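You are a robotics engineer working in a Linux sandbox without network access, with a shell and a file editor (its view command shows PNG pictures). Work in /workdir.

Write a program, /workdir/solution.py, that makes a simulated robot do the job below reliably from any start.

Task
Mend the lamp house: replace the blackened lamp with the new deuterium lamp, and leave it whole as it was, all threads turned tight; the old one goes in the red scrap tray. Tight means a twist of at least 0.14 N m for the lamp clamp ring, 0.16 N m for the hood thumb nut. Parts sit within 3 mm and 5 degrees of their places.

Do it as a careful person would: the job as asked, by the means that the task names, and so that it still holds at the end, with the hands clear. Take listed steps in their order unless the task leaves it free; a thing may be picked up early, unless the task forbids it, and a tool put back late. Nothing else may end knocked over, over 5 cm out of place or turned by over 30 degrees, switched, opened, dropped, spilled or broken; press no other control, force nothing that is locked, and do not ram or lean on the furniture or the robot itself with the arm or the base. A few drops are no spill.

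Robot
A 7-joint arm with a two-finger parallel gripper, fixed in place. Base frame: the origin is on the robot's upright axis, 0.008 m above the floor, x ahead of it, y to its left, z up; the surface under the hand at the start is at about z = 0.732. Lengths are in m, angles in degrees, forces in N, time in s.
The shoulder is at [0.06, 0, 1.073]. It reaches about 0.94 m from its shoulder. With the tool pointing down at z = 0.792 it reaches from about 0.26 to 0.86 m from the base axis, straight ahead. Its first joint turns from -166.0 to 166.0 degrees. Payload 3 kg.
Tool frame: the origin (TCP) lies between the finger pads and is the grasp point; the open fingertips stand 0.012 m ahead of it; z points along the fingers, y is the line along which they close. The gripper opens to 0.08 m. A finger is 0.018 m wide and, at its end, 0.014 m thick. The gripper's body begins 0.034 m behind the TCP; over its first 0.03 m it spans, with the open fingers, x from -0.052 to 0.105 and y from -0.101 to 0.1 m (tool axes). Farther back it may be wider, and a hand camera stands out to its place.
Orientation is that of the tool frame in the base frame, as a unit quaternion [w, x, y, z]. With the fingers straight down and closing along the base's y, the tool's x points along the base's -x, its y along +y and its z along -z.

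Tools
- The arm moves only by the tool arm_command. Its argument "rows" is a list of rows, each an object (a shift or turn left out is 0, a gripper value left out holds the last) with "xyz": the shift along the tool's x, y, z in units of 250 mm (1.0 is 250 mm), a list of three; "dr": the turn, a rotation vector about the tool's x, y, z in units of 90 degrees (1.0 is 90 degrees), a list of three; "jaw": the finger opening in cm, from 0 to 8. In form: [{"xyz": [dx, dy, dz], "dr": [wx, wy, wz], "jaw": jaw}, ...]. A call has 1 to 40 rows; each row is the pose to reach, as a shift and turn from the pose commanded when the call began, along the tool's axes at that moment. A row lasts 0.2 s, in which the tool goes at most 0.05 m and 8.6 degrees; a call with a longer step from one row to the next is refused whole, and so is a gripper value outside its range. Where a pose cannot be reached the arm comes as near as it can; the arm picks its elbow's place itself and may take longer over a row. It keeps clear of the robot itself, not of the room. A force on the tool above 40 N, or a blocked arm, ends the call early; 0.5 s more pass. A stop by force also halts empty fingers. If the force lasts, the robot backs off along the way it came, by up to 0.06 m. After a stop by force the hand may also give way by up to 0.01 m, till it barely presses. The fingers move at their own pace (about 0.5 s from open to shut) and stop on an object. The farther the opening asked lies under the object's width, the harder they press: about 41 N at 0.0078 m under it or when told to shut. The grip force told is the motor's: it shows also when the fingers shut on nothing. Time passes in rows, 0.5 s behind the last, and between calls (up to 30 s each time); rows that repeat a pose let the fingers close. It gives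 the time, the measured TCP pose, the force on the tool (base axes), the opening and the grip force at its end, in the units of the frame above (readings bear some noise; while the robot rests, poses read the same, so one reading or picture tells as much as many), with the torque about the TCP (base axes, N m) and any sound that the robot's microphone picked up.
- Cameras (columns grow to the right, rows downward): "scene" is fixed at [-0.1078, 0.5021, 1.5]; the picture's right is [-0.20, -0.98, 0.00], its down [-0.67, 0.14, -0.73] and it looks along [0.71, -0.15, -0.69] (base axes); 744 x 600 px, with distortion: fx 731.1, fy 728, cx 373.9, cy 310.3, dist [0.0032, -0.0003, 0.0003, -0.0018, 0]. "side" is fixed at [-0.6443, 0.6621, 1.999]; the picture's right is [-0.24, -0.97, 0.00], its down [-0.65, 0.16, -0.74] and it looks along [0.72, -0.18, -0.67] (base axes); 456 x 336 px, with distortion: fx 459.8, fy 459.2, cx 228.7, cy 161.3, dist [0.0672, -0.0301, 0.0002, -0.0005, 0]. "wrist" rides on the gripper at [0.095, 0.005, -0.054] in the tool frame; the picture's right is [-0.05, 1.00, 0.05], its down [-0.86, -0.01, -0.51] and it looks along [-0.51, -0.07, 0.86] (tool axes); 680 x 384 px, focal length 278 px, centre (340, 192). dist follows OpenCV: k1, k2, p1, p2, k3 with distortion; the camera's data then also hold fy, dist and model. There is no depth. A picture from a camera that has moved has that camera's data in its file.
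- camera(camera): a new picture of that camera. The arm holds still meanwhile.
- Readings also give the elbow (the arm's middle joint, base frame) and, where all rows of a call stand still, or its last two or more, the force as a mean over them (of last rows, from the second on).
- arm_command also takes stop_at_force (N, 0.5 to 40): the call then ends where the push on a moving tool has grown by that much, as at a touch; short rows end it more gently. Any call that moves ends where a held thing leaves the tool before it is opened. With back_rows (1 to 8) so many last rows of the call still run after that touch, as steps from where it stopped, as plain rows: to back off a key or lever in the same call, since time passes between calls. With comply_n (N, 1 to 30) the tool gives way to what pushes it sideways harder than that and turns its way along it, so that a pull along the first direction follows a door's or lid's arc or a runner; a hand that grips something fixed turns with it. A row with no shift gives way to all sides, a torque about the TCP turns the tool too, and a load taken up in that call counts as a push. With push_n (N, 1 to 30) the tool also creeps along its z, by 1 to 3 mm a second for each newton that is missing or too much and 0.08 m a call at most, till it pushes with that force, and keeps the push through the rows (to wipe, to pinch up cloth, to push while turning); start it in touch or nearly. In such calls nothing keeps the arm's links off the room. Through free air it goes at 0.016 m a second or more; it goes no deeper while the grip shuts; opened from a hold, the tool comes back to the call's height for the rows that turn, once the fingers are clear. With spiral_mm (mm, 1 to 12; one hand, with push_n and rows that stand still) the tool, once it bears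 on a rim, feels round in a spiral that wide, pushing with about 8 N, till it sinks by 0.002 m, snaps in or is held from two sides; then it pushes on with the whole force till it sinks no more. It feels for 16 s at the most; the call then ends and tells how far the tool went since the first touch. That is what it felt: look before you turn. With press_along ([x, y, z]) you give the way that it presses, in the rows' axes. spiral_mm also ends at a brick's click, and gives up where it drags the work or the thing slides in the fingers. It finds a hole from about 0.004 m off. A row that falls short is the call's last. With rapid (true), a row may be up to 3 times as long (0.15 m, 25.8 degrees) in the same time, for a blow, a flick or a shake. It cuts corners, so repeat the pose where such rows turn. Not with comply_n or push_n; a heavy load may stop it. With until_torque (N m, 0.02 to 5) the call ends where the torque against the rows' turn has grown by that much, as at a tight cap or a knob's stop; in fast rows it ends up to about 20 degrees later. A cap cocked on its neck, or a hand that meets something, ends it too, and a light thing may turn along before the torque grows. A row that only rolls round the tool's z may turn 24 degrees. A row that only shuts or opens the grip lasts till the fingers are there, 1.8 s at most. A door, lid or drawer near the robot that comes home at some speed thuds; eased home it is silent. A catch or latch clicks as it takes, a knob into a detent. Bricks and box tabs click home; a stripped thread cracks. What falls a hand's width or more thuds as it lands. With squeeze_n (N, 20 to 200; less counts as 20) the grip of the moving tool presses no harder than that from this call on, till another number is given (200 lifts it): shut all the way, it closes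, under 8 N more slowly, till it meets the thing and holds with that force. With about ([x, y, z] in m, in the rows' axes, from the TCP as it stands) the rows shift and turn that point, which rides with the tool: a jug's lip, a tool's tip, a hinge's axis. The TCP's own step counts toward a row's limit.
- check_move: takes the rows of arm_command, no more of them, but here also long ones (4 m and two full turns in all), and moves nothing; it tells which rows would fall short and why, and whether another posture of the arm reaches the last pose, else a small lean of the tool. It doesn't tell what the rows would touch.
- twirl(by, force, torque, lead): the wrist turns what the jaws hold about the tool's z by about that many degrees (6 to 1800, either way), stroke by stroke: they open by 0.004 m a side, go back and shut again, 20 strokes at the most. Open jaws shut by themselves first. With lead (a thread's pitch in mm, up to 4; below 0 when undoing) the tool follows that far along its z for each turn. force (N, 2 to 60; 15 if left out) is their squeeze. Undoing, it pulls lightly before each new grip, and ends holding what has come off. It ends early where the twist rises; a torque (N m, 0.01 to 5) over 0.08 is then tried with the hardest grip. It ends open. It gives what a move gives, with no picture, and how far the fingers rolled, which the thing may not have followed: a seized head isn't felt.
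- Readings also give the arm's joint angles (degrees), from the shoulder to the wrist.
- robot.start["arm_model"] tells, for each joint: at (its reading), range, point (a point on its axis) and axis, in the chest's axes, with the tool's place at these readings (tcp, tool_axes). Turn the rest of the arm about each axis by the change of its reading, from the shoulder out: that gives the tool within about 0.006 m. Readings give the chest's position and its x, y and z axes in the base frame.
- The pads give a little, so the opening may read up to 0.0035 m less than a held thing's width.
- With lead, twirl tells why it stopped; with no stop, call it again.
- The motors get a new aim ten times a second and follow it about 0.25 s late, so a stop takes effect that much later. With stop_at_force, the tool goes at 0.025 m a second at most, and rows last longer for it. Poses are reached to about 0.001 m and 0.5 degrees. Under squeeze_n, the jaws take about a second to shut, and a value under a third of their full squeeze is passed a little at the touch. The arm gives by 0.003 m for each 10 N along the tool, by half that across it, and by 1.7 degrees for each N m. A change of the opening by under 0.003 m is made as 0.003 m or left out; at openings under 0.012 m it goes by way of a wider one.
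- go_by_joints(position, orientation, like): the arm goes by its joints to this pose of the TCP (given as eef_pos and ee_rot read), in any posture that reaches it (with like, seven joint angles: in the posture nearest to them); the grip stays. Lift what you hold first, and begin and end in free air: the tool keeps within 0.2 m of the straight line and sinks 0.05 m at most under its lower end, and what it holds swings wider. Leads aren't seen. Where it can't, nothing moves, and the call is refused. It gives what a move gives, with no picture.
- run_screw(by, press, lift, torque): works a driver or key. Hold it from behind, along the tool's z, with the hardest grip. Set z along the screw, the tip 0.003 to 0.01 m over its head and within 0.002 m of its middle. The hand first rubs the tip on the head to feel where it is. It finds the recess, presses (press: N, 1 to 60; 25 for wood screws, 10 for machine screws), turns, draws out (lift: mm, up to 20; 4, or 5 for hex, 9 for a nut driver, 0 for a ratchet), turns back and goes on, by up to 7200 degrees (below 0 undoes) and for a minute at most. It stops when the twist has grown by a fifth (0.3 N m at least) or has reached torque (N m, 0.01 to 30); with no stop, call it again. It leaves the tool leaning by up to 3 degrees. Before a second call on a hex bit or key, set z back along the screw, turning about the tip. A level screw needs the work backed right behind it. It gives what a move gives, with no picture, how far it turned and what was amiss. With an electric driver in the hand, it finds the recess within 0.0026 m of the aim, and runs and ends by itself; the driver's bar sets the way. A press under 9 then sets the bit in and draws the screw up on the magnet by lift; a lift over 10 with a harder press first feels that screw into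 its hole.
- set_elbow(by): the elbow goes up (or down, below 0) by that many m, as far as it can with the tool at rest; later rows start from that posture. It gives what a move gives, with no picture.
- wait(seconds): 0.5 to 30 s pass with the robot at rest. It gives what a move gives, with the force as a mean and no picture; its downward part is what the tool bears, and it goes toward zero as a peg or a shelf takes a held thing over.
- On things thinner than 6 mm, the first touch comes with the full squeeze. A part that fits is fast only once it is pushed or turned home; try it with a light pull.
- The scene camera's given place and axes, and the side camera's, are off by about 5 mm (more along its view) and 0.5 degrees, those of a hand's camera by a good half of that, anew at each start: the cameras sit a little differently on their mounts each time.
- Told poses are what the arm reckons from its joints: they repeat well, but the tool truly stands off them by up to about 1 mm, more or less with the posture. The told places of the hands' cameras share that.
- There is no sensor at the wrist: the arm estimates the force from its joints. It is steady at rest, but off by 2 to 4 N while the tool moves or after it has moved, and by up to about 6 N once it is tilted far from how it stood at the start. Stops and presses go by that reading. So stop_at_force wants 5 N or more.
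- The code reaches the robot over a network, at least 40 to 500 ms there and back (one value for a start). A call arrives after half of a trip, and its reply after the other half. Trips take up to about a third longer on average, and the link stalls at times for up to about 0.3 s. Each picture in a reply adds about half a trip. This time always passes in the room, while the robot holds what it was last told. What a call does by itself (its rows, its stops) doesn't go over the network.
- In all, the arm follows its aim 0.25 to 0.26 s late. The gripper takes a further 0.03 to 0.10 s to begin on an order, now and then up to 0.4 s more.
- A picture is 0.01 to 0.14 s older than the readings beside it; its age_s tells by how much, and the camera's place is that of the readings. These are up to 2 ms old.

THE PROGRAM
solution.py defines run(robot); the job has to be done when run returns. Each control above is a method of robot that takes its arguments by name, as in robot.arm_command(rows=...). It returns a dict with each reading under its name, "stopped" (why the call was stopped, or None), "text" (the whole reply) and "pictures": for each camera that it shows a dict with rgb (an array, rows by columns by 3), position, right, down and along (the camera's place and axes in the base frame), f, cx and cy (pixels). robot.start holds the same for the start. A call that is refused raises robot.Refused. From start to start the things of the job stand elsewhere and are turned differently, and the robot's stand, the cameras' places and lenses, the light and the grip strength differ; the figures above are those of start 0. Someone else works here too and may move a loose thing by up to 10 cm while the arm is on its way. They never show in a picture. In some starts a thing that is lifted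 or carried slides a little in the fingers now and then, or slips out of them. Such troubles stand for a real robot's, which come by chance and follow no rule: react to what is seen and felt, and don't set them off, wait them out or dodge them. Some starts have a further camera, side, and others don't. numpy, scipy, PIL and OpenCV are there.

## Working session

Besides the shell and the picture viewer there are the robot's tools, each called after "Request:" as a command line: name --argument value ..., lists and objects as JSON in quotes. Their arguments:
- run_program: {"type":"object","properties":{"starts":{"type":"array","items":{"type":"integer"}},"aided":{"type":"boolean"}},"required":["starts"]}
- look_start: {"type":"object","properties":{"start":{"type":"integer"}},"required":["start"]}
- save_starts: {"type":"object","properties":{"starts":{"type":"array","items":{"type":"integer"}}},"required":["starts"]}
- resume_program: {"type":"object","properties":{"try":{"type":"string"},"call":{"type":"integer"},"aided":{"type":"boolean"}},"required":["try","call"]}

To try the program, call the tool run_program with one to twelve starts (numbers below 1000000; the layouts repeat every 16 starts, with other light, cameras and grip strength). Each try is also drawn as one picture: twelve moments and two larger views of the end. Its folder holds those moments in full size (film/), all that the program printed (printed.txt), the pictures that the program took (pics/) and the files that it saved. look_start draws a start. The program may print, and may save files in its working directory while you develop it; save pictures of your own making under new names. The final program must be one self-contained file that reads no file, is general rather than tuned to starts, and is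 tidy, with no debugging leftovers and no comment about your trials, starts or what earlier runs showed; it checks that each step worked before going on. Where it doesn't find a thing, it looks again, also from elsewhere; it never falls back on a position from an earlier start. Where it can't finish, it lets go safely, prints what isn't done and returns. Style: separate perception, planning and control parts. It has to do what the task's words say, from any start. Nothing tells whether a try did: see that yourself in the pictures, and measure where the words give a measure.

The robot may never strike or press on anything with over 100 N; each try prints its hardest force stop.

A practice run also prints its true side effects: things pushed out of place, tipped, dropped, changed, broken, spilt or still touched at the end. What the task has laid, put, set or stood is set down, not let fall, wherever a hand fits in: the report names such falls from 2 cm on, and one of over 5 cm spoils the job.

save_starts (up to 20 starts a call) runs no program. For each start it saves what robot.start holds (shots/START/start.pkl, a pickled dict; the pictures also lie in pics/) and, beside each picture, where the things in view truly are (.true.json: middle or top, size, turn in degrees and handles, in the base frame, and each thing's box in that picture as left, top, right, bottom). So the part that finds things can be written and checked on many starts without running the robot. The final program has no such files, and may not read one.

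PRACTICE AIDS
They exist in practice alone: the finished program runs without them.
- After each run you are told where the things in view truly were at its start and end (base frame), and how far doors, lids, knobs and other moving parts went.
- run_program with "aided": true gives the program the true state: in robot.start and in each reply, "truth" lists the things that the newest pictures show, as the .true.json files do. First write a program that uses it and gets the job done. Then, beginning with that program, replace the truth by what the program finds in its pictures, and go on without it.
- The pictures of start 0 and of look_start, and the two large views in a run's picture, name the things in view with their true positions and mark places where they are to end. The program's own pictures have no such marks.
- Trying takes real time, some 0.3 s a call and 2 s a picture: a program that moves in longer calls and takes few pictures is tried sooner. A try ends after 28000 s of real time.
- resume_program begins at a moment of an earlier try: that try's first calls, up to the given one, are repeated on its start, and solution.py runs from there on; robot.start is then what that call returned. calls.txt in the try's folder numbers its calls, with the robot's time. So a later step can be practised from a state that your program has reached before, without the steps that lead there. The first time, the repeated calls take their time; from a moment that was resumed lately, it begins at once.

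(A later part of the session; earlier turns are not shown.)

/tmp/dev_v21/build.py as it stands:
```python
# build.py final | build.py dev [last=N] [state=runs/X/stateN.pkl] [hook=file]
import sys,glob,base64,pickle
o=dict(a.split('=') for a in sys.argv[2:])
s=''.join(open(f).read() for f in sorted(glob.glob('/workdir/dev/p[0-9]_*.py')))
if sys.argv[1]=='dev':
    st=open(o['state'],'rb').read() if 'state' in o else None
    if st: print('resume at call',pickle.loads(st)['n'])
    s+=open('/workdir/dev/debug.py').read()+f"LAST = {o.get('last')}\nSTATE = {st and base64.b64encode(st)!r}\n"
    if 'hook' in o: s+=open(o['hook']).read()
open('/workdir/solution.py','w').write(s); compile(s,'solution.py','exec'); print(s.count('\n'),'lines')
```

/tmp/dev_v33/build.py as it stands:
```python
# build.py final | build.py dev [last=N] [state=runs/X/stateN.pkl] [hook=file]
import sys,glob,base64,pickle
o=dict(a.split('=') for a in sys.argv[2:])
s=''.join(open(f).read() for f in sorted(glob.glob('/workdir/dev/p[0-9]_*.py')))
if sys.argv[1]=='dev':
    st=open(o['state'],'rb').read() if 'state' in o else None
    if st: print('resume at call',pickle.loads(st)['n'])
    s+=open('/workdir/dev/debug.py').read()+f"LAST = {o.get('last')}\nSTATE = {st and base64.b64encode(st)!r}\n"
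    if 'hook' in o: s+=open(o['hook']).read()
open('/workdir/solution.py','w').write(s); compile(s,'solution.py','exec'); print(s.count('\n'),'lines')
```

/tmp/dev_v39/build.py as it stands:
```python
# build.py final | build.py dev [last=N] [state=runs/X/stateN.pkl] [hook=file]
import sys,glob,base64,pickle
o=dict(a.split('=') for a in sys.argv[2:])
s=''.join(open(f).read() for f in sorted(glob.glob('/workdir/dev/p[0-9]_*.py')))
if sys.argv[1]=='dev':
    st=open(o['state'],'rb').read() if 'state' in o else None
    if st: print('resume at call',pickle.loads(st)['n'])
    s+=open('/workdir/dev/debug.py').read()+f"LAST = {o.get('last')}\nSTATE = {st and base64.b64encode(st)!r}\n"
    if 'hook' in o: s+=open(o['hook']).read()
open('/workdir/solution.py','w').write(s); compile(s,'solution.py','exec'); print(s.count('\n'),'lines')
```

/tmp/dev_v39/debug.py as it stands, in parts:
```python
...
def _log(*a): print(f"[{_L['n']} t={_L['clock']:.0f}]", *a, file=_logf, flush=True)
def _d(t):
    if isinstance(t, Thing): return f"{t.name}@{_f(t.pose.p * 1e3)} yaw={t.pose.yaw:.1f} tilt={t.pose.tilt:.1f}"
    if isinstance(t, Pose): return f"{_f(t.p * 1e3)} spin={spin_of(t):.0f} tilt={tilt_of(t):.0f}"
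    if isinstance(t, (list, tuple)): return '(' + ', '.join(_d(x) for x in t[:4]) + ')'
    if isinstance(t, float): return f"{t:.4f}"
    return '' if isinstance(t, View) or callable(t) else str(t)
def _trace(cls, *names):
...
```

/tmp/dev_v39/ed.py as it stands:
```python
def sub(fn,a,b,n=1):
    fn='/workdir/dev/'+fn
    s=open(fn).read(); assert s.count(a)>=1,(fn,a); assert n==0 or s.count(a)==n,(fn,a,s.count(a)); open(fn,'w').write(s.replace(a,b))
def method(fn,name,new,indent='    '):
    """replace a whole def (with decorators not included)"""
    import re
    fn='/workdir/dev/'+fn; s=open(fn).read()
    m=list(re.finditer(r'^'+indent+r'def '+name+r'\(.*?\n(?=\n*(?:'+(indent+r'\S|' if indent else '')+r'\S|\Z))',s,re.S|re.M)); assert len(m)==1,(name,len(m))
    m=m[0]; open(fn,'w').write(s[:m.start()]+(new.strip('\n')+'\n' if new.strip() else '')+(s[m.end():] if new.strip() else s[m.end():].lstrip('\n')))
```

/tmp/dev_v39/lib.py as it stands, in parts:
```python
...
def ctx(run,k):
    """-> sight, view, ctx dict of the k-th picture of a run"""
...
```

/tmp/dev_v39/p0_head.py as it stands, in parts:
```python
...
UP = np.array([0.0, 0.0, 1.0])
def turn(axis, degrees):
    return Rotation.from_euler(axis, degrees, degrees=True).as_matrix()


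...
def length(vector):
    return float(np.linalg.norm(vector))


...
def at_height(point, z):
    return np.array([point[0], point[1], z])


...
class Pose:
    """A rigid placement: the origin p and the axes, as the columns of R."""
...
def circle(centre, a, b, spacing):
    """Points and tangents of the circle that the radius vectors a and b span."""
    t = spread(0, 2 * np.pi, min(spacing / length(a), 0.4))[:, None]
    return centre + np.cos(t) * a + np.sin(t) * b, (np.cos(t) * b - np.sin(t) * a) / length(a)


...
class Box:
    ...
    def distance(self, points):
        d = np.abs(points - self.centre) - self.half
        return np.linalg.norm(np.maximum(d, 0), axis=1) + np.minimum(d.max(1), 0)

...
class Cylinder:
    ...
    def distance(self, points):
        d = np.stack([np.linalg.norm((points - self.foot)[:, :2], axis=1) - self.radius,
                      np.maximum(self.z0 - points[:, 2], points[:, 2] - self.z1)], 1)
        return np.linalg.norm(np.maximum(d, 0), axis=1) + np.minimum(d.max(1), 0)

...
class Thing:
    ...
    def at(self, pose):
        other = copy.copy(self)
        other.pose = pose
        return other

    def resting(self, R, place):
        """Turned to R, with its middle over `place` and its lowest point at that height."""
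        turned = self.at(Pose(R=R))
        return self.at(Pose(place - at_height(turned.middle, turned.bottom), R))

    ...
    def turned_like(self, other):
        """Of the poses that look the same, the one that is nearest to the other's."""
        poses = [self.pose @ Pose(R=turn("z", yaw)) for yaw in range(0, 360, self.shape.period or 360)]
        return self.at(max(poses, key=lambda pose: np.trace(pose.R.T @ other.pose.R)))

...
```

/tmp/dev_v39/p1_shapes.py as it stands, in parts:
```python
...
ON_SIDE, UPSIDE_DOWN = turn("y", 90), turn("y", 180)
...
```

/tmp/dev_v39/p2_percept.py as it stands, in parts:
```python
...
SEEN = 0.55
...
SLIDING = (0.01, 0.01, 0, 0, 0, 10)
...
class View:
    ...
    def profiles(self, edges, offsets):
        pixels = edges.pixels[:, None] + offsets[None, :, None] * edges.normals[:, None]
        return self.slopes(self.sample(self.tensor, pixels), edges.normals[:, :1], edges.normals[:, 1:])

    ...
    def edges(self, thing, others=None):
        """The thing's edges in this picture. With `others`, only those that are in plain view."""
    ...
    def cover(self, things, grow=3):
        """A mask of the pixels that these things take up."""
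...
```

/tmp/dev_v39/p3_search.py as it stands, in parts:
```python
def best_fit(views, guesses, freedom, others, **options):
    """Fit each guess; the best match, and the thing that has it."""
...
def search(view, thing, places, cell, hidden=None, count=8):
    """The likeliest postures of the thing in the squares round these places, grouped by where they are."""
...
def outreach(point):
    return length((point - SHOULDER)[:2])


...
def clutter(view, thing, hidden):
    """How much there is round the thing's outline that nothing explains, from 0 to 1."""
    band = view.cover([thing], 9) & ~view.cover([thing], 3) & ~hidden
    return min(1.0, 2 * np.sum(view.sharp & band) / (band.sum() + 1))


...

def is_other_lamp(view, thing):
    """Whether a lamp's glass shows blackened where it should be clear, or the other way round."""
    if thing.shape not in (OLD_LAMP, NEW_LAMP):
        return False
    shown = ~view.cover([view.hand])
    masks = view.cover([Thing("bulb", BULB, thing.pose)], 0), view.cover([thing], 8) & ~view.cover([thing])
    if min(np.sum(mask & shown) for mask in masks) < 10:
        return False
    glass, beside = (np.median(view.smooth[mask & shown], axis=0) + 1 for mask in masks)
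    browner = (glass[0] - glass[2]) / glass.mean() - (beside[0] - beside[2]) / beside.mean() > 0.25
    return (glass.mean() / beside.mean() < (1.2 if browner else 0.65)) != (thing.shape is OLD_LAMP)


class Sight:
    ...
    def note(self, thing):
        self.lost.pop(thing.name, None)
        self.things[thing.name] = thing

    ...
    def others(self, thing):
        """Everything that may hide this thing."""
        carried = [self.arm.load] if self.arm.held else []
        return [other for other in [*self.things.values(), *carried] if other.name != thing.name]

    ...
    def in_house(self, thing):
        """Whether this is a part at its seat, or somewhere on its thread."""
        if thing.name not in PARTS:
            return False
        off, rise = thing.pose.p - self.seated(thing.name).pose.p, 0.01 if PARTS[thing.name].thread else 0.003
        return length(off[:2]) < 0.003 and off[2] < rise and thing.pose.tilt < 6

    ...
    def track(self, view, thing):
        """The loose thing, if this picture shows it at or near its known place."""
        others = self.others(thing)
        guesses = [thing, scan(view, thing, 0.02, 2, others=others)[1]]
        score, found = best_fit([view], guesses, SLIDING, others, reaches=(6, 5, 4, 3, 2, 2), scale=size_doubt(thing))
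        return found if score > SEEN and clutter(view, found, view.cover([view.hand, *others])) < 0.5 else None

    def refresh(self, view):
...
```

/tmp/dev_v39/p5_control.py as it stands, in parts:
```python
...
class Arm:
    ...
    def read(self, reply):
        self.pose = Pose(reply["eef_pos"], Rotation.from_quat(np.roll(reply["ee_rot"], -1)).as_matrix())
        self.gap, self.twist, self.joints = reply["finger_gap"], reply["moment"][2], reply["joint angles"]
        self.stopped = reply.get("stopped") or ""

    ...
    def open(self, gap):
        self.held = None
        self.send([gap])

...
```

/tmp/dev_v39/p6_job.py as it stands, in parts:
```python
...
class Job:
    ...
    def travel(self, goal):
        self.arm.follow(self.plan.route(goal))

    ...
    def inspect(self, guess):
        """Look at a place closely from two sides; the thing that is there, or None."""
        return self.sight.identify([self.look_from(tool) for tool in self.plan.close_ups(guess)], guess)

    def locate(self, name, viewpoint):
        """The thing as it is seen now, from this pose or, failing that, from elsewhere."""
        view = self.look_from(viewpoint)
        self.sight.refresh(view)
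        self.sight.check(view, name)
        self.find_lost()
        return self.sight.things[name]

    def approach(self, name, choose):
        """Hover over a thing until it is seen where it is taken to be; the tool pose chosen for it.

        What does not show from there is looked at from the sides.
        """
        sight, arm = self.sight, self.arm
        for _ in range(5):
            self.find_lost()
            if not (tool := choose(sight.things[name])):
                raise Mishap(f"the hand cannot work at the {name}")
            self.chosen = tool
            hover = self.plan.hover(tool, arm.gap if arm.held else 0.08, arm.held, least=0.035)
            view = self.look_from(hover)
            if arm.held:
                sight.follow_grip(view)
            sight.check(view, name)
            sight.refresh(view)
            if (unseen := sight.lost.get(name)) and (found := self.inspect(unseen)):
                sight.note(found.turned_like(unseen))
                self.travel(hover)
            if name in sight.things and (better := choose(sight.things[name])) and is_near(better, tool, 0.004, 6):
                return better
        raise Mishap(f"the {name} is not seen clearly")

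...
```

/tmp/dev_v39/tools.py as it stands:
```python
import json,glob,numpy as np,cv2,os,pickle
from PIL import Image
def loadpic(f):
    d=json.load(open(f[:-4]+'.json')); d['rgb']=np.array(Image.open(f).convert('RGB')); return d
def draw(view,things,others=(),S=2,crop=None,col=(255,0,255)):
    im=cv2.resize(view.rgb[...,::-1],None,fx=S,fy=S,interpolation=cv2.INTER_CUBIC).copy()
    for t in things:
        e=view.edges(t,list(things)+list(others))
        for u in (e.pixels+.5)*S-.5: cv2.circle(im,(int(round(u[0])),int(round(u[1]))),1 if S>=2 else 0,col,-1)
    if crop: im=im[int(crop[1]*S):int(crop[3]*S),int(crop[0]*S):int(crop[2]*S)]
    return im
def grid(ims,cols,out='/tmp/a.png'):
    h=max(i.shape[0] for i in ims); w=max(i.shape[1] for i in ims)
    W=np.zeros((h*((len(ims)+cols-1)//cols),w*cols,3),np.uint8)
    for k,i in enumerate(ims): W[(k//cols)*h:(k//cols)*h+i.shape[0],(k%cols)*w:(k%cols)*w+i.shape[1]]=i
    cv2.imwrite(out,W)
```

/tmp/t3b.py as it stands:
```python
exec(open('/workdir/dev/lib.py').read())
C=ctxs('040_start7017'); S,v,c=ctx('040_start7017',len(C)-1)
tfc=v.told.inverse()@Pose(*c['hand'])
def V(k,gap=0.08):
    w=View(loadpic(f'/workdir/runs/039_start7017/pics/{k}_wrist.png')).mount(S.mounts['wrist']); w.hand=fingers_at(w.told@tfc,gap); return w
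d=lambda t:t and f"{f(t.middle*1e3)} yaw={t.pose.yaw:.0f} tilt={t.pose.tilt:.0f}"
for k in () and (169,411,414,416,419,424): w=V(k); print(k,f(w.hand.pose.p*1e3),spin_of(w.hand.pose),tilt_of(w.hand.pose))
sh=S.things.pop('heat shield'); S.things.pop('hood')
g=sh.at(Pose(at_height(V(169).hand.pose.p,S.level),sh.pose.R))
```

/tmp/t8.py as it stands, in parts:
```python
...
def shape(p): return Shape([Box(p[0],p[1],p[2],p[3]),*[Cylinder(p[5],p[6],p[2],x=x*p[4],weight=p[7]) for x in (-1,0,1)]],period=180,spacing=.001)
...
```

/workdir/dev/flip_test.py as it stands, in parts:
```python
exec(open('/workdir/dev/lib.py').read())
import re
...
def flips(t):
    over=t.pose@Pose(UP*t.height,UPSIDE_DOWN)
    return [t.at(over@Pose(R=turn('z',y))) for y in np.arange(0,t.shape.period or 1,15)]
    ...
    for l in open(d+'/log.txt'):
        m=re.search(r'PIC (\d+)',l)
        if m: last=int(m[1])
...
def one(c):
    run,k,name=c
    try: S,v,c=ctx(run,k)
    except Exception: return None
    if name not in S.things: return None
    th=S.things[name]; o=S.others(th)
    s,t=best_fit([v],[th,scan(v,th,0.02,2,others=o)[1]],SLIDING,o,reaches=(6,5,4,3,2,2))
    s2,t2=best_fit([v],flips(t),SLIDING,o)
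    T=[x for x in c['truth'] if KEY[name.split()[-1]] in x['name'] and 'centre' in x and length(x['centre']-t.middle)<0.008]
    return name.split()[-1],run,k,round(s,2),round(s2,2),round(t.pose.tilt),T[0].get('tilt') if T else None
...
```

View /tmp/m7017b.png

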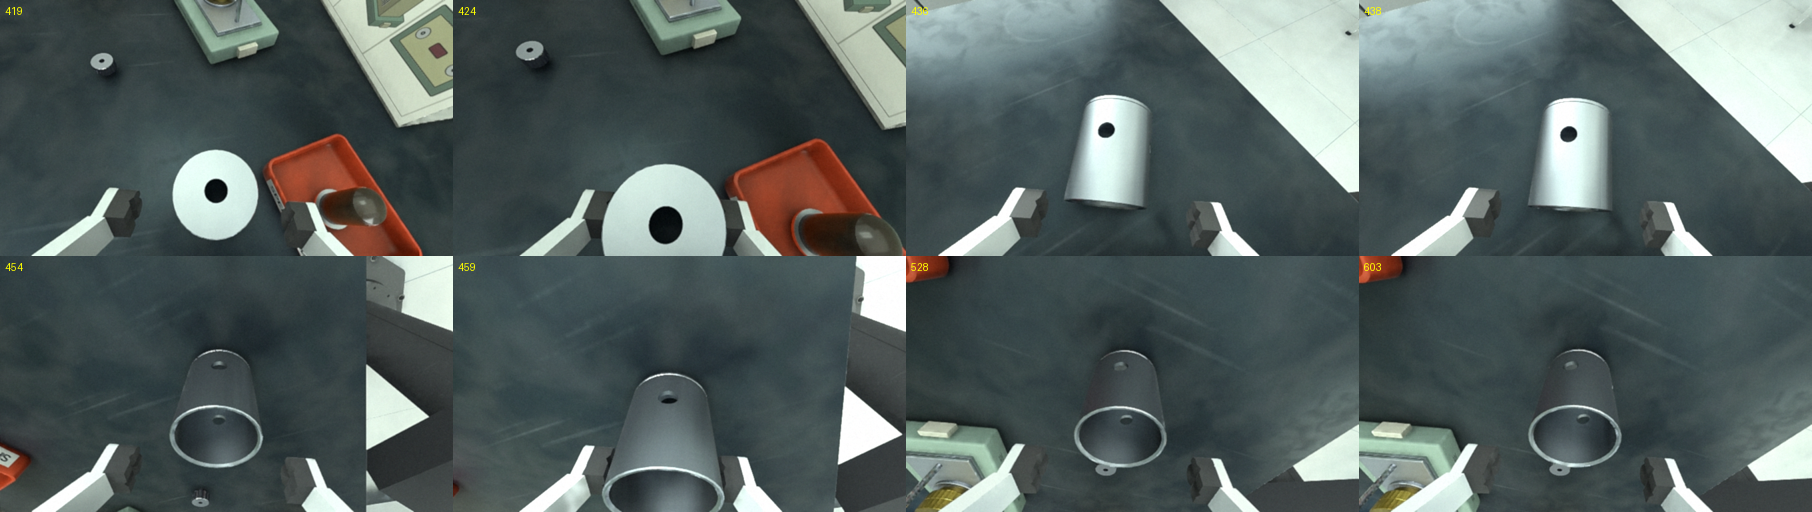

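```bash
cd /workdir; cat > /tmp/e.py <<'E'
exec(open('/workdir/dev/ed.py').read())
sub('p3_search.py','''def is_other_lamp(view, thing):''','''def right_way_round(views, thing, others):
    """The thing, turned end over end if it can stand so and the pictures bear that out better."""
    if not any(R is UPSIDE_DOWN for R in thing.shape.rests):
        return thing
    turns = [Pose(R=turn("z", yaw)) for yaw in range(0, thing.shape.period or 1, 15)]
    same, turned = (best_fit(views, [thing.at(pose @ about) for about in turns], SLIDING, others)
                    for pose in (thing.pose, thing.pose @ Pose(thing.height * UP, UPSIDE_DOWN)))
    return turned[1] if turned[0] > same[0] + 0.03 else thing


def is_other_lamp(view, thing):''')
sub('p3_search.py','''        return found if score > SEEN and clutter(view, found, view.cover([view.hand, *others])) < 0.5 else None
''','''        if score < SEEN or clutter(view, found, view.cover([view.hand, *others])) > 0.5:
            return None
        return right_way_round([view], found, others)
''')
sub('p3_search.py','''            return None
        alone = any(self.in_house(other)''','''            return None
        found = right_way_round(views, found, others)
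        alone = any(self.in_house(other)''')
sub('p6_job.py','''        """Hover over a thing until it is seen where it is taken to be; the tool pose chosen for it.

        What does not show from there is looked at from the sides.
        """
''','''        """Hover over a thing until it is seen where it is taken to be; the tool pose chosen for it."""
''')
sub('p6_job.py','''            if (unseen := sight.lost.get(name)) and (found := self.inspect(unseen)):
                sight.note(found.turned_like(unseen))
                self.travel(hover)
''','''            if name in sight.lost and self.is_still_there(sight.lost[name]):
                self.travel(hover)
''')
sub('p6_job.py','''    def locate(self, name, viewpoint):''','''    def is_still_there(self, thing):
        """Note a thing that is lost from view if it shows at its place from the sides; whether it does."""
        found = self.inspect(thing)
        if not found or length(found.middle - thing.middle) > 0.005:
            return False
        self.sight.note(found.turned_like(thing))
        return True

    def locate(self, name, viewpoint):''')
E
python3 /tmp/e.py; python3 - <<'E'
s=open('/workdir/dev/flip_test.py').read()
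a=s.index("    s2,t2=best_fit"); 
s=s[:a]+'''    keep=right_way_round([v],t,o) is t
    back=right_way_round([v],flips(t)[0],o).pose.R[:,2]@t.pose.R[:,2]>0
    return name.split()[-1],run,k,keep,back,round(t.pose.tilt)
if __name__=='__main__':
    with Pool(2) as P: R=[r for r in P.map(one,cases,4) if r]
    print(len(R),'right belief kept',sum(r[3] for r in R),'wrong belief corrected',sum(r[4] for r in R))
    for r in R:
        if not(r[3] and r[4]): print(*r)
'''
open('/workdir/dev/flip_test2.py','w').write(s)
E
python3 dev/flip_test2.py; cat > /tmp/t4.py <<'E'
exec(open('/tmp/t3b.py').read())
print(419,d(S.track(V(419),g.resting(UPSIDE_DOWN,np.array([.5905,.383,S.level])))))
for k in (454,528,603,675): print(k,d(S.track(V(k),g.at(Pose(at_height(V(k).hand.pose.p,S.level))))))
E
python3 /tmp/t4.py; python3 dev/id_test.py | cut -c1-400
```

```text
342 right belief kept 342 wrong belief corrected 339
shield 021_start34 56 True False 90
shield 022_start101 42 True False 0
shield 036_start306 81 True False 90
419 [590.5 383.3 785.3] yaw=15 tilt=0
454 [485.4 196.4 785.3] yaw=122 tilt=180
528 [504.1 337.0 785.3] yaw=174 tilt=180
603 [504.6 336.9 785.3] yaw=179 tilt=180
675 [505.4 336.5 785.3] yaw=167 tilt=180
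hood true 0.88/0.01 0.89/0.02
lamp true 0.61/0.11 0.64/0.07 0.67/0.05 0.74/0.01 0.74/0.01 0.74/0.11 0.75/0.03 0.76/0.0 0.76/0.01 0.76/0.02 0.76/0.19 0.77/0.03 0.78/0.01 0.78/0.02 0.78/0.03 0.79/0.01 0.79/0.02 0.79/0.03 0.8/0.01 0.8/0.01 0.8/0.03 0.8/0.03 0.8/0.07 0.8/0.07 0.8/0.09 0.8/0.1 0.81/0.02 0.81/0.07 0.81/0.08 0.81/0.12 0.81/0.13 0.82/0.01 0.82/0.08 0.83/0.03 0.83/0.06 0.83/0.09 0.83/0.09 0.84/0.05 0.84/0.05 0.84/0.08 
nut true 0.74/0.15 0.76/0.33 0.78/0.05 0.83/0.06 0.84/0.32 0.85/0.06 0.85/0.1 0.86/0.09 0.86/0.1 0.86/0.11 0.87/0.02 0.88/0.06 0.88/0.11 0.89/0.09 0.9/0.05 0.9/0.12 0.91/0.0 0.92/0.09 0.92/0.1 0.93/0.04 0.93/0.07 0.93/0.12 0.93/0.17 0.93/0.2 0.93/0.21 0.93/0.29 0.94/0.12 0.95/0.26 0.96/0.11 0.96/0.12 0.96/0.24 0.96/0.25 0.97/0.03 0.97/0.14 0.98/0.1 0.98/0.16 0.99/0.1
ring true 0.86/0.0 0.88/0.05 0.89/0.03 0.91/0.07 0.92/0.03 0.92/0.13 0.93/0.0 0.94/0.01 0.94/0.01 0.94/0.03 0.94/0.04 0.95/0.0 0.95/0.02 0.95/0.03 0.96/0.01 0.96/0.02 0.96/0.09 0.96/0.12 0.97/0.01 0.97/0.02 0.97/0.04 0.97/0.09 0.97/0.18 0.98/0.03 0.98/0.09 0.98/0.1 0.98/0.1 0.98/0.12 0.99/0.07
shield true 0.83/0.02 0.84/0.01 0.84/0.02 0.84/0.03 0.84/0.03 0.86/0.0 0.87/0.01 0.87/0.07 0.89/0.0 0.9/0.05 0.92/0.05 0.93/0.01 0.93/0.07 0.94/0.02
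tray true 0.73/0.12 0.82/0.05
MISSED lamp 033_start387 7 None None 2 None 0
MISSED nut 036_start306 99 None None 11 None 42
MISSED nut 036_start306 137 None None 7 None 42
MISSED nut 036_start306 140 None None 11 None 42
MISSED nut 036_start306 153 None None 11 None 42
197
```

```bash
cd /workdir; cat dev/h1.py; cat > dev/h4.py <<'E'

def HOOK(job, i):
    S = job.sight
    name = {6: 'tray', 7: 'new lamp', 8: 'clamp ring', 9: 'heat shield', 10: 'hood', 11: 'right nut', 12: 'left nut'}.get(i)
    if name not in S.things: return
    rng = np.random.default_rng(int(S.level * 1e6) + i); t = S.things[name]
    for _ in range(100):
        d = turn('z', rng.uniform(0, 360))[:, 0] * rng.uniform(0.02, 0.1)
        u = t.at(Pose(t.pose.p + d, turn('z', rng.uniform(-25, 25)) @ t.pose.R))
        if 0.4 < outreach(u.middle) < 0.76 and min(o.distance(u.cloud).min() for o in S.others(t)) > 0.03:
            S.note(u); _log('BELIEF SHIFTED', _d(t), '->', _d(u)); break
_trace(Job, 'is_still_there')
E
python3 dev/build.py dev hook=dev/h4.py
```

```text
def _exp(self, name):
    sight, arm, rb = self.sight, self.arm, self.arm.robot
    seat = sight.seated(name); top = self.entry(name).p; shift = np.zeros(3)
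    for spin in (129, 39):
        tool = tool_pose(at_height(top, seat.pose.p[2] + 0.0135), spin)
        self.travel(tool.shifted(.03 * UP)); arm.open(0.02); arm.ease(tool); free = []
        for _ in range(3): arm.send([tool] * 2); free.append((arm.pose.p - tool.p) @ tool.R[:, 1])
        arm.shut(42); held = []
        for _ in range(3): arm.send([tool] * 2); held.append((arm.pose.p - tool.p) @ tool.R[:, 1])
        print('stud', spin, _f(tool.R[:, 1], 2), _f(np.array(free) * 1e3), _f(np.array(held) * 1e3), arm.gap, _L['reply']['wrist_force'])
        shift += np.mean(held) * tool.R[:, 1]
        arm.open(0.02); arm.shift(.03 * UP)
    arm.open(.08); stud = top + shift; print('shift', _f(shift * 1e3))
    self.fetch(name, lambda: self.entry(name))
    tool = self.carry_to("base", lambda: self.entry(name))
    tool = tool.shifted(stud - self.entry(name).p); held = arm.held
    def pull(before=()):
        last = before[-1] if before else arm.aim
        arm.send([*before, *[last.shifted(0.0035 * UP)] * 2], rapid=True); return arm.pose.p[2] - last.p[2] < 0.002, last
    def arc(p, a): return [Pose(p.p, turn('z', x) @ p.R) for x in np.linspace(0, a, 8)]
    def release(p):
        for _ in range(4):
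            arm.send([p, p]); s = spin_of(p)
            if s > 100:
                arm.held = None; arm.send([.033, *arc(p, -120), 0.0], rapid=True); p = arm.aim; arm.held = held
            on, p = pull(arc(p, 100))
            if not on: break
        arm.shift(.004 * UP); return _
    def goto(goal): arm.send(between(arm.aim, Pose(at_height(goal.p, tool.p[2] + .008), goal.R), .01) + [Pose(at_height(goal.p, tool.p[2] + .008), goal.R)])
    for yaw, radii in ((0, (0, .0007, .0014, .0021)), (180, (.0007, .0014, .0021)), (90, (.0007, .0014, .0021)), (270, (.0007, .0014, .0021))):
        for r in radii:
            goal = tool.shifted(turn('z', yaw)[:, 0] * r); goto(goal); h = arm.land(goal)
            at = _f((arm.pose.p - tool.p) * 1e3); F = _L['reply']['wrist_force']; p = arm.aim
            a, _ = pull(); b = None
            if not a:
                arm.land(goal); at += _f((arm.pose.p - tool.p) * 1e3); b, p = pull(arc(arm.aim, -150))
            print(yaw, r * 1e3, at, F, 'noturn', a, 'turn', b, 'release', release(p) if a or b else arm.shift(.004 * UP))
            if not (a or b) and r > 0.001: break
        sight.picture()
    for off in ((.0025, 0, 0), (0, -.003, 0)):
        goal = tool.shifted(off); goto(goal); arm.land(goal)
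        arm.send([arm.aim] * 2, push_n=8, spiral_mm=4); arm.aim = arm.pose
        print('spiral', _f((arm.pose.p - tool.p) * 1e3), _L['reply']['text'][:330]); p = arm.aim
        a, _ = pull(); print(a, release(p) if a else arm.shift(.004 * UP)); sight.picture()
    raise SystemExit
def HOOK(job, i): pass
Job.put_on = _exp
def run(robot):
    try: Job(robot).run()
    except SystemExit: pass
2212 lines
```

Request:
run_program --starts '[620,621,622,623]' --aided true

```text
start 620: the program ran to its end; ended at 1221 s after 569 calls; force stops 0; side effects: none; picture: runs/041_start620/film.png
truly, at the start (base frame, m): new deuterium lamp middle [0.181, 0.715, 0.775], turned -85.0 degrees; lamp hood middle [0.421, 0.588, 0.822], turned -38.0 degrees; hood thumb nut middle [0.379, 0.62, 0.861], turned -38.0 degrees; hood thumb nut middle [0.463, 0.556, 0.863], turned -127.0 degrees; red scrap tray top [0.646, 0.421, 0.747], turned -53.0 degrees
truly, at the end (base frame, m): new deuterium lamp middle [0.42, 0.588, 0.81], turned 143.0 degrees; lamp hood middle [0.42, 0.588, 0.822], turned -38.0 degrees; hood thumb nut middle [0.379, 0.62, 0.861], turned -125.0 degrees; hood thumb nut middle [0.462, 0.556, 0.861], turned 172.0 degrees; blackened lamp middle [0.647, 0.42, 0.779], turned -23.0 degrees; red scrap tray top [0.646, 0.421, 0.747], turned -53.0 degrees; lamp house base middle [0.423, 0.586, 0.801], turned -37.0 degrees
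-1@1/1s 0@2/4s 1@30/67s 2@70/167s 3@101/238s 4@117/272s 5@133/304s 6@239/475s 7@269/531s 8@301/586s 9@393/767s 10@416/808s 11@448/878s 12@506/1050s 13@562/1209s The lamp house is mended.

start 621: the program ran to its end; ended at 1056 s after 588 calls; force stops 0; side effects: none; picture: runs/041_start621/film.png
truly, at the start (base frame, m): new deuterium lamp middle [0.449, 0.613, 0.762], turned -117.0 degrees; lamp hood middle [0.556, 0.482, 0.808], turned -33.0 degrees; hood thumb nut middle [0.512, 0.511, 0.85], turned -3.0 degrees; hood thumb nut middle [0.6, 0.453, 0.849], turned 65.0 degrees; red scrap tray top [0.789, 0.284, 0.734], turned -51.0 degrees
truly, at the end (base frame, m): new deuterium lamp middle [0.557, 0.482, 0.797], turned 147.0 degrees; heat shield middle [0.557, 0.482, 0.797], turned -33.0 degrees; lamp hood middle [0.357, 0.322, 0.783], turned -28.0 degrees; hood thumb nut middle [0.337, 0.502, 0.739], turned -157.0 degrees; hood thumb nut middle [0.537, 0.282, 0.739], turned 173.0 degrees; blackened lamp middle [0.789, 0.284, 0.766], turned -11.0 degrees; red scrap tray top [0.789, 0.283, 0.734], turned -51.0 degrees; lamp house base middle [0.559, 0.48, 0.788], turned -33.0 degrees
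-1@0/0s 0@0/0s 1@28/61s 2@66/145s 3@106/239s 4@122/270s 5@138/300s 6@272/502s 7@302/556s 8@335/609s 9@449/826s 10@481/879s Trouble: the lamp house is not seen in its place.
Trouble: the lamp house is not seen in its place.
Trouble: the lamp house is not seen in its place.
Trouble: the lamp house is not seen in its place.
Not done: fit the hood; fit the right nut; fit the left nut; check the result

start 622: the program ran to its end; ended at 1272 s after 578 calls; force stops 0; side effects: none; picture: runs/041_start622/film.png
truly, at the start (base frame, m): new deuterium lamp middle [0.498, 0.585, 0.761], turned -76.0 degrees; lamp hood middle [0.571, 0.355, 0.806], turned -40.0 degrees; hood thumb nut middle [0.532, 0.388, 0.845], turned -32.0 degrees; hood thumb nut middle [0.61, 0.322, 0.845], turned -87.0 degrees; red scrap tray top [0.741, 0.187, 0.735], turned -41.0 degrees; red scrap tray middle [0.741, 0.187, 0.745], turned -41.0 degrees
truly, at the end (base frame, m): new deuterium lamp middle [0.57, 0.355, 0.795], turned -41.0 degrees; lamp hood middle [0.571, 0.355, 0.806], turned -40.0 degrees; hood thumb nut middle [0.531, 0.388, 0.845], turned 136.0 degrees; hood thumb nut middle [0.609, 0.322, 0.845], turned -107.0 degrees; blackened lamp middle [0.74, 0.187, 0.765], turned -31.0 degrees; red scrap tray top [0.742, 0.187, 0.735], turned -41.0 degrees; lamp house base middle [0.573, 0.353, 0.787], turned -40.0 degrees; red scrap tray middle [0.742, 0.187, 0.745], turned -41.0 degrees
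-1@0/0s 0@0/0s 1@30/69s 2@64/151s 3@99/235s 4@117/271s 5@133/305s 6@242/496s 7@272/554s 8@293/593s 9@394/808s 10@426/868s 11@458/938s 12@513/1095s 13@571/1261s The lamp house is mended.

start 623: the program ran to its end; ended at 1319 s after 604 calls; force stops 0; side effects: none; picture: runs/041_start623/film.png
truly, at the start (base frame, m): new deuterium lamp middle [0.262, 0.775, 0.769], turned -75.0 degrees; lamp hood middle [0.408, 0.655, 0.814], turned -37.0 degrees; hood thumb nut middle [0.368, 0.685, 0.853], turned 78.0 degrees; hood thumb nut middle [0.449, 0.624, 0.852], turned 66.0 degrees; red scrap tray top [0.672, 0.567, 0.743], turned -50.0 degrees
truly, at the end (base frame, m): new deuterium lamp middle [0.408, 0.654, 0.803], turned 143.0 degrees; lamp hood middle [0.409, 0.654, 0.814], turned -37.0 degrees; hood thumb nut middle [0.368, 0.684, 0.852], turned 74.0 degrees; hood thumb nut middle [0.449, 0.624, 0.852], turned 137.0 degrees; blackened lamp middle [0.671, 0.567, 0.773], turned 10.0 degrees; red scrap tray top [0.672, 0.567, 0.743], turned -50.0 degrees; lamp house base middle [0.411, 0.652, 0.794], turned -37.0 degrees
-1@0/0s 0@0/0s 1@29/66s 2@63/147s 3@100/236s 4@116/268s 5@132/301s 6@256/521s Trouble: the hand cannot work at the tray.
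7@305/609s 8@339/665s 9@444/892s 10@465/930s 11@497/996s 12@546/1152s 13@597/1308s The lamp house is mended.
```

```bash
cd /workdir; awk '/STEP 10/{p=1} p' runs/041_start621/log.txt | grep -v "     \. \|leeway" | cut -c1-200 | head -64; echo; awk '/STEP 6/{p=1} /STEP 7/{p=0} p' runs/041_start623/log.txt | grep "BELIEF\|MISHAP\|grasp\|look_for" | cut -c1-220
```

```text
[481 t=879] STEP 10 fit the hood
[481 t=879] BELIEF SHIFTED hood@[356.4 321.6 730.7] yaw=-27.5 tilt=0.0 -> hood@[401.7 331.8 730.7] yaw=-37.1 tilt=0.0
[481 t=879]   grasp hood@[401.7 331.8 730.7] yaw=-37.1 tilt=0.0 [555.8 481.7 755.4] spin=-77 tilt=180 -> [401.7 331.8 829.3] spin=-81 tilt=0 cpu=0.0
[483 t=881]     PIC 73 wrist
[483 t=881]      fit track 0.13 hood d=[-10.7 14.3 0.0] [-0.0 0.0 1.1]
[483 t=881]   lose hood@[401.7 331.8 730.7] yaw=-37.1 tilt=0.0 -> None cpu=0.0
[485 t=884]     ELBOW [72 7 -27 142 7 32 85] -> [72 7 -27 142 7 32 85] e=[0.0 0.2 0.3]
[486 t=884]     PIC 74 wrist
[488 t=886]     PIC 75 wrist
[488 t=886]   finds  hood@[401.7 331.8 730.7] yaw=-37.1 tilt=0.0 -> ((0.9083, hood@[356.7 321.6 730.7] yaw=152.6 tilt=0.0), (0.5490, hood@[347.7 369.3 767.4] yaw=-30.4 tilt=90.0), (0.5141, hood@[341.0
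[488 t=886]   finds  hood@[401.7 331.8 730.7] yaw=-37.1 tilt=0.0 -> ((0.9550, hood@[356.6 321.1 730.7] yaw=152.9 tilt=0.0), (0.7338, hood@[373.6 271.6 798.4] yaw=152.7 tilt=90.0), (0.5254, hood@[411.8
[488 t=886]      fit identify 0.94 hood d=[-45.0 -10.5 0.0] [0.0 -0.0 -170.3]
[488 t=886]   inspect hood@[401.7 331.8 730.7] yaw=-37.1 tilt=0.0 -> hood@[356.7 321.3 730.7] yaw=152.6 tilt=0.0 cpu=4.3
[488 t=886]   is_still_there hood@[401.7 331.8 730.7] yaw=-37.1 tilt=0.0 -> False cpu=4.3
[490 t=893]     ELBOW [70 -6 -26 139 -3 46 -88] -> [70 -6 -26 139 -3 46 -87] e=[-0.2 0.0 0.2]
[491 t=893]     PIC 76 wrist
[491 t=893]   finds  hood@[401.7 331.8 730.7] yaw=-37.1 tilt=0.0 -> ((0.9316, hood@[357.0 321.2 730.7] yaw=152.7 tilt=0.0)) cpu=2.8
[493 t=898]     PIC 77 wrist
[495 t=900]     PIC 78 wrist
[495 t=900]   finds  hood@[357.0 321.2 730.7] yaw=152.7 tilt=0.0 -> ((0.8916, hood@[356.4 321.2 730.7] yaw=152.8 tilt=0.0)) cpu=2.2
[495 t=900]   finds  hood@[357.0 321.2 730.7] yaw=152.7 tilt=0.0 -> ((0.9482, hood@[356.3 321.4 730.7] yaw=152.7 tilt=0.0), (0.4714, hood@[346.7 307.6 798.4] yaw=-117.2 tilt=90.0)) cpu=2.4
[495 t=900]      fit identify 0.94 hood d=[-0.6 0.1 0.0] [0.0 0.0 0.0]
[495 t=900]   inspect hood@[357.0 321.2 730.7] yaw=152.7 tilt=0.0 -> hood@[356.4 321.3 730.7] yaw=152.7 tilt=0.0 cpu=4.9
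[495 t=900]   look_for hood@[401.7 331.8 730.7] yaw=-37.1 tilt=0.0 -> hood@[356.4 321.3 730.7] yaw=152.7 tilt=0.0 cpu=7.7
[495 t=900]   grasp hood@[356.4 321.3 730.7] yaw=-27.3 tilt=0.0 [555.8 481.7 755.4] spin=-77 tilt=180 -> [356.4 321.3 829.3] spin=-75 tilt=0 cpu=0.0
[497 t=908]     ELBOW [78 5 -30 150 6 26 71] -> [78 5 -30 150 6 26 71] e=[0.1 -0.6 -0.1]
[498 t=908]     PIC 79 wrist
[498 t=908]      fit track 0.97 hood d=[-0.1 -0.0 0.0] [0.0 0.0 -0.0]
[498 t=908]   grasp hood@[356.3 321.3 730.7] yaw=-27.3 tilt=0.0 [555.8 481.7 755.4] spin=-77 tilt=180 -> [356.3 321.3 829.3] spin=-75 tilt=0 cpu=0.0
[498 t=908]   approach hood  -> [356.3 321.3 829.3] spin=-75 tilt=0 cpu=12.3
[502 t=915]   take_hold hood [555.8 481.7 755.4] spin=-77 tilt=180 -> hood@[356.3 321.3 730.7] yaw=-27.3 tilt=0.0 cpu=12.3
[503 t=915]     PIC 80 wrist
[503 t=915]      fit learn_grip 0.96 hood d=[-0.1 -0.2 -1.0] [-0.0 0.0 0.2]
[505 t=917]     PIC 81 wrist
[505 t=917]   pick hood [555.8 481.7 755.4] spin=-77 tilt=180 -> None cpu=12.4
[507 t=922]     ELBOW [66 34 -26 90 16 60 67] -> [56 32 -15 91 9 59 72] e=[-0.5 0.5 0.3]
[508 t=922]     PIC 82 wrist
[508 t=922]      fit follow_house 0.18 base d=[0.7 1.4 0.0] [0.0 0.0 1.0]
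[508 t=922]      fit follow_house 0.18 base d=[0.7 1.4 0.0] [0.0 0.0 1.0]
[508 t=922]   follow_house  -> False cpu=0.1
[508 t=922]   approach base  MISHAP the lamp house is not seen in its place
[508 t=922]   set_in hood MISHAP the lamp house is not seen in its place
[508 t=922]   parking hood@[0.1 0.0 98.7] yaw=180.0 tilt=179.7 -> [355.9 322.2 829.4] spin=-75 tilt=-0 cpu=0.0
[510 t=926]     PIC 83 wrist
[512 t=930]   land [355.9 322.2 829.4] spin=-75 tilt=-0 -> -0.0000 cpu=0.0
[515 t=935]   park -> None cpu=0.2
[517 t=939]     PIC 84 wrist
[517 t=939]      fit follow_house 0.87 base d=[-0.2 0.1 0.0] [0.0 0.0 -0.2]
[517 t=939]      fit follow_house 0.24 base d=[-0.0 7.5 0.0] [0.0 0.0 -0.5]
[517 t=939]      fit follow_house 0.36 base d=[1.3 -4.9 0.0] [0.0 0.0 -4.9]
[517 t=939]      fit follow_house 0.43 base d=[4.4 3.1 0.0] [0.0 0.0 1.6]
[517 t=939]      fit follow_house 0.36 base d=[-2.8 1.4 0.0] [0.0 0.0 2.4]
[517 t=939]      fit follow_house 0.86 base d=[1.2 -0.9 0.0] [0.0 0.0 7.7]
[517 t=939]      fit follow_house 0.87 base d=[-0.2 0.1 0.0] [0.0 0.0 -0.2]
[517 t=939]      fit follow_house 0.31 base d=[-2.8 0.2 0.0] [0.0 0.0 -1.0]
[517 t=939]      fit follow_house 0.33 base d=[-1.7 3.6 0.0] [0.0 0.0 -4.8]
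[517 t=939]      fit follow_house 0.15 base d=[-1.6 1.3 0.0] [0.0 0.0 3.0]
[517 t=939]      fit follow_house 0.21 base d=[-3.6 -0.3 0.0] [0.0 0.0 5.0]
[517 t=939]      fit follow_house 0.22 base d=[1.7 -5.5 0.0] [0.0 0.0 -4.1]
[517 t=939] STEP 10 fit the hood
[517 t=939]   grasp hood@[355.9 322.4 730.7] yaw=-27.8 tilt=0.0 [555.7 481.7 755.4] spin=-77 tilt=180 -> [355.9 322.4 829.3] spin=105 tilt=0 cpu=0.0
[519 t=942]     PIC 85 wrist
[519 t=942]      fit track 0.95 hood d=[-0.1 -0.1 0.0] [0.0 0.0 0.5]
[519 t=942]   grasp hood@[355.8 322.3 730.7] yaw=-27.3 tilt=0.0 [555.7 481.7 755.4] spin=-77 tilt=180 -> [355.8 322.3 829.3] spin=105 tilt=0 cpu=0.0

[256 t=521] BELIEF SHIFTED tray@[666.1 572.5 739.3] yaw=130.3 tilt=0.0 -> tray@[599.6 528.8 739.3] yaw=122.1 tilt=0.0
[256 t=521]   grasp old lamp@[408.4 654.6 773.2] yaw=-36.7 tilt=0.0 [599.6 528.8 743.3] spin=78 tilt=180 -> [408.4 654.6 817.3] spin=-54 tilt=0 cpu=0.2
[258 t=524]   grasp old lamp@[408.3 654.5 773.2] yaw=-36.9 tilt=0.0 [599.6 528.8 743.3] spin=78 tilt=180 -> [408.3 654.5 817.3] spin=-54 tilt=0 cpu=0.2
[277 t=557]   look_for tray@[599.6 528.8 739.3] yaw=122.1 tilt=0.0 -> tray@[670.7 566.9 739.3] yaw=130.6 tilt=0.0 cpu=3.0
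[277 t=557]   approach tray  MISHAP the hand cannot work at the tray
[285 t=574]   grasp old lamp@[608.5 395.3 739.3] yaw=155.7 tilt=0.0 [670.7 566.9 743.3] spin=88 tilt=180 -> [608.5 395.3 783.4] spin=167 tilt=-15 cpu=0.5
[287 t=575]   grasp old lamp@[608.7 395.3 739.3] yaw=155.7 tilt=0.0 [670.7 566.9 743.3] spin=88 tilt=180 -> [608.7 395.3 783.4] spin=167 tilt=-15 cpu=0.5
```

```bash
cd /workdir; grep -n "follow_house  -> False" -B3 runs/041_start621/log.txt | grep "PIC\|fit" | cut -c1-120; cat > /tmp/t5.py <<'E'
exec(open('/workdir/dev/lib.py').read())
from PIL import Image
import re
T=[]
ks=[]; last=None
for l in open('/workdir/runs/041_start621/log.txt'):
    m=re.search(r'PIC (\d+)',l)
    if m: last=int(m[1])
    if 'follow_house  -> False' in l: ks.append(last)
for k in ks[:2]:
    S,v,c=ctx('041_start621',k); b=S.things['base']; e=v.edges(b,S.others(b))
    found=v.profiles(e,np.linspace(-1,1,5))[1].max(1) if len(e.points) else []
    print(k,len(e.points),e.share,np.mean(found))
    im=v.rgb.copy()
    for p,q in zip(e.pixels,found): cv2.circle(im,tuple(np.round(p).astype(int)),1,(0,255,0) if q>.5 else (255,0,0),-1)
    T.append(im)
Image.fromarray(np.hstack(T)).save('/tmp/h621.png')
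# scores of the house under a carried part, over all runs
R={}
for d in sorted(glob.glob('/workdir/runs/0[234]*_start*')):
    if not os.path.exists(d+'/log.txt'): continue
    step=None; seen=set()
    for l in open(d+'/log.txt'):
        m=re.search(r'STEP (-?\d+)',l)
        if m: step=int(m[1])
        m=re.search(r'fit follow_house (\S+)',l)
        if m and step not in seen: seen.add(step); R.setdefault(step,[]).append((float(m[1]),d.split('/')[-1]))
for s in sorted(R): print(s,len(R[s]),sorted(R[s])[:5])
E
python3 /tmp/t5.py
```

```text
787-[508 t=922]     PIC 82 wrist
788-[508 t=922]      fit follow_house 0.18 base d=[0.7 1.4 0.0] [0.0 0.0 1.0]
789-[508 t=922]      fit follow_house 0.18 base d=[0.7 1.4 0.0] [0.0 0.0 1.0]
835-[528 t=955]     PIC 88 wrist
836-[528 t=955]      fit follow_house 0.24 base d=[-0.2 -2.3 0.0] [0.0 0.0 1.9]
837-[528 t=955]      fit follow_house 0.24 base d=[-0.2 -2.3 0.0] [0.0 0.0 1.9]
883-[548 t=988]     PIC 94 wrist
884-[548 t=988]      fit follow_house 0.00 base d=[0.0 0.0 0.0] [0.0 0.0 0.0]
885-[548 t=988]      fit follow_house 0.00 base d=[0.0 0.0 0.0] [0.0 0.0 0.0]
957-[580 t=1041]     PIC 106 wrist
958-[580 t=1041]      fit follow_house 0.26 base d=[-1.4 -1.9 0.0] [0.0 0.0 2.0]
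959-[580 t=1041]      fit follow_house 0.26 base d=[-1.4 -1.9 0.0] [0.0 0.0 2.0]
82 10 0.014509365794891177 0.9639939625130578
88 18 0.03231069936735565 0.9622083720283623
1 60 [(0.83, '022_start101'), (0.84, '033_start208'), (0.85, '021_start7'), (0.85, '033_start205'), (0.86, '021_start29')]
2 60 [(0.78, '023_start141'), (0.81, '022_start127'), (0.82, '021_start29'), (0.82, '021_start7'), (0.82, '033_start137')]
3 60 [(0.83, '023_start142'), (0.84, '021_start7'), (0.85, '022_start101'), (0.86, '033_start208'), (0.87, '023_start141')]
4 60 [(0.77, '033_start137'), (0.78, '022_start105'), (0.79, '021_start19'), (0.79, '021_start30'), (0.79, '021_start7')]
5 60 [(0.82, '021_start7'), (0.82, '033_start137'), (0.84, '033_start205'), (0.84, '033_start208'), (0.85, '023_start135')]
6 60 [(0.8, '021_start7'), (0.83, '033_start137'), (0.84, '033_start205'), (0.84, '033_start208'), (0.85, '022_start101')]
7 51 [(0.8, '021_start7'), (0.84, '022_start105'), (0.84, '023_start142'), (0.85, '023_start141'), (0.85, '033_start208')]
8 51 [(0.82, '021_start7'), (0.83, '033_start137'), (0.85, '022_start127'), (0.85, '023_start141'), (0.85, '033_start131')]
9 49 [(0.86, '021_start30'), (0.86, '033_start131'), (0.86, '033_start137'), (0.86, '033_start208'), (0.87, '021_start20')]
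10 49 [(0.18, '041_start621'), (0.78, '033_start205'), (0.79, '022_start127'), (0.83, '033_start131'), (0.84, '023_start139')]
11 48 [(0.82, '023_start142'), (0.83, '033_start208'), (0.84, '033_start137'), (0.85, '023_start134'), (0.86, '023_start132')]
12 48 [(0.83, '023_start142'), (0.85, '021_start7'), (0.87, '021_start29'), (0.87, '022_start127'), (0.87, '023_start132')]
13 48 [(0.84, '033_start208'), (0.85, '021_start29'), (0.86, '023_start142'), (0.86, '033_start137'), (0.88, '023_start134')]
```

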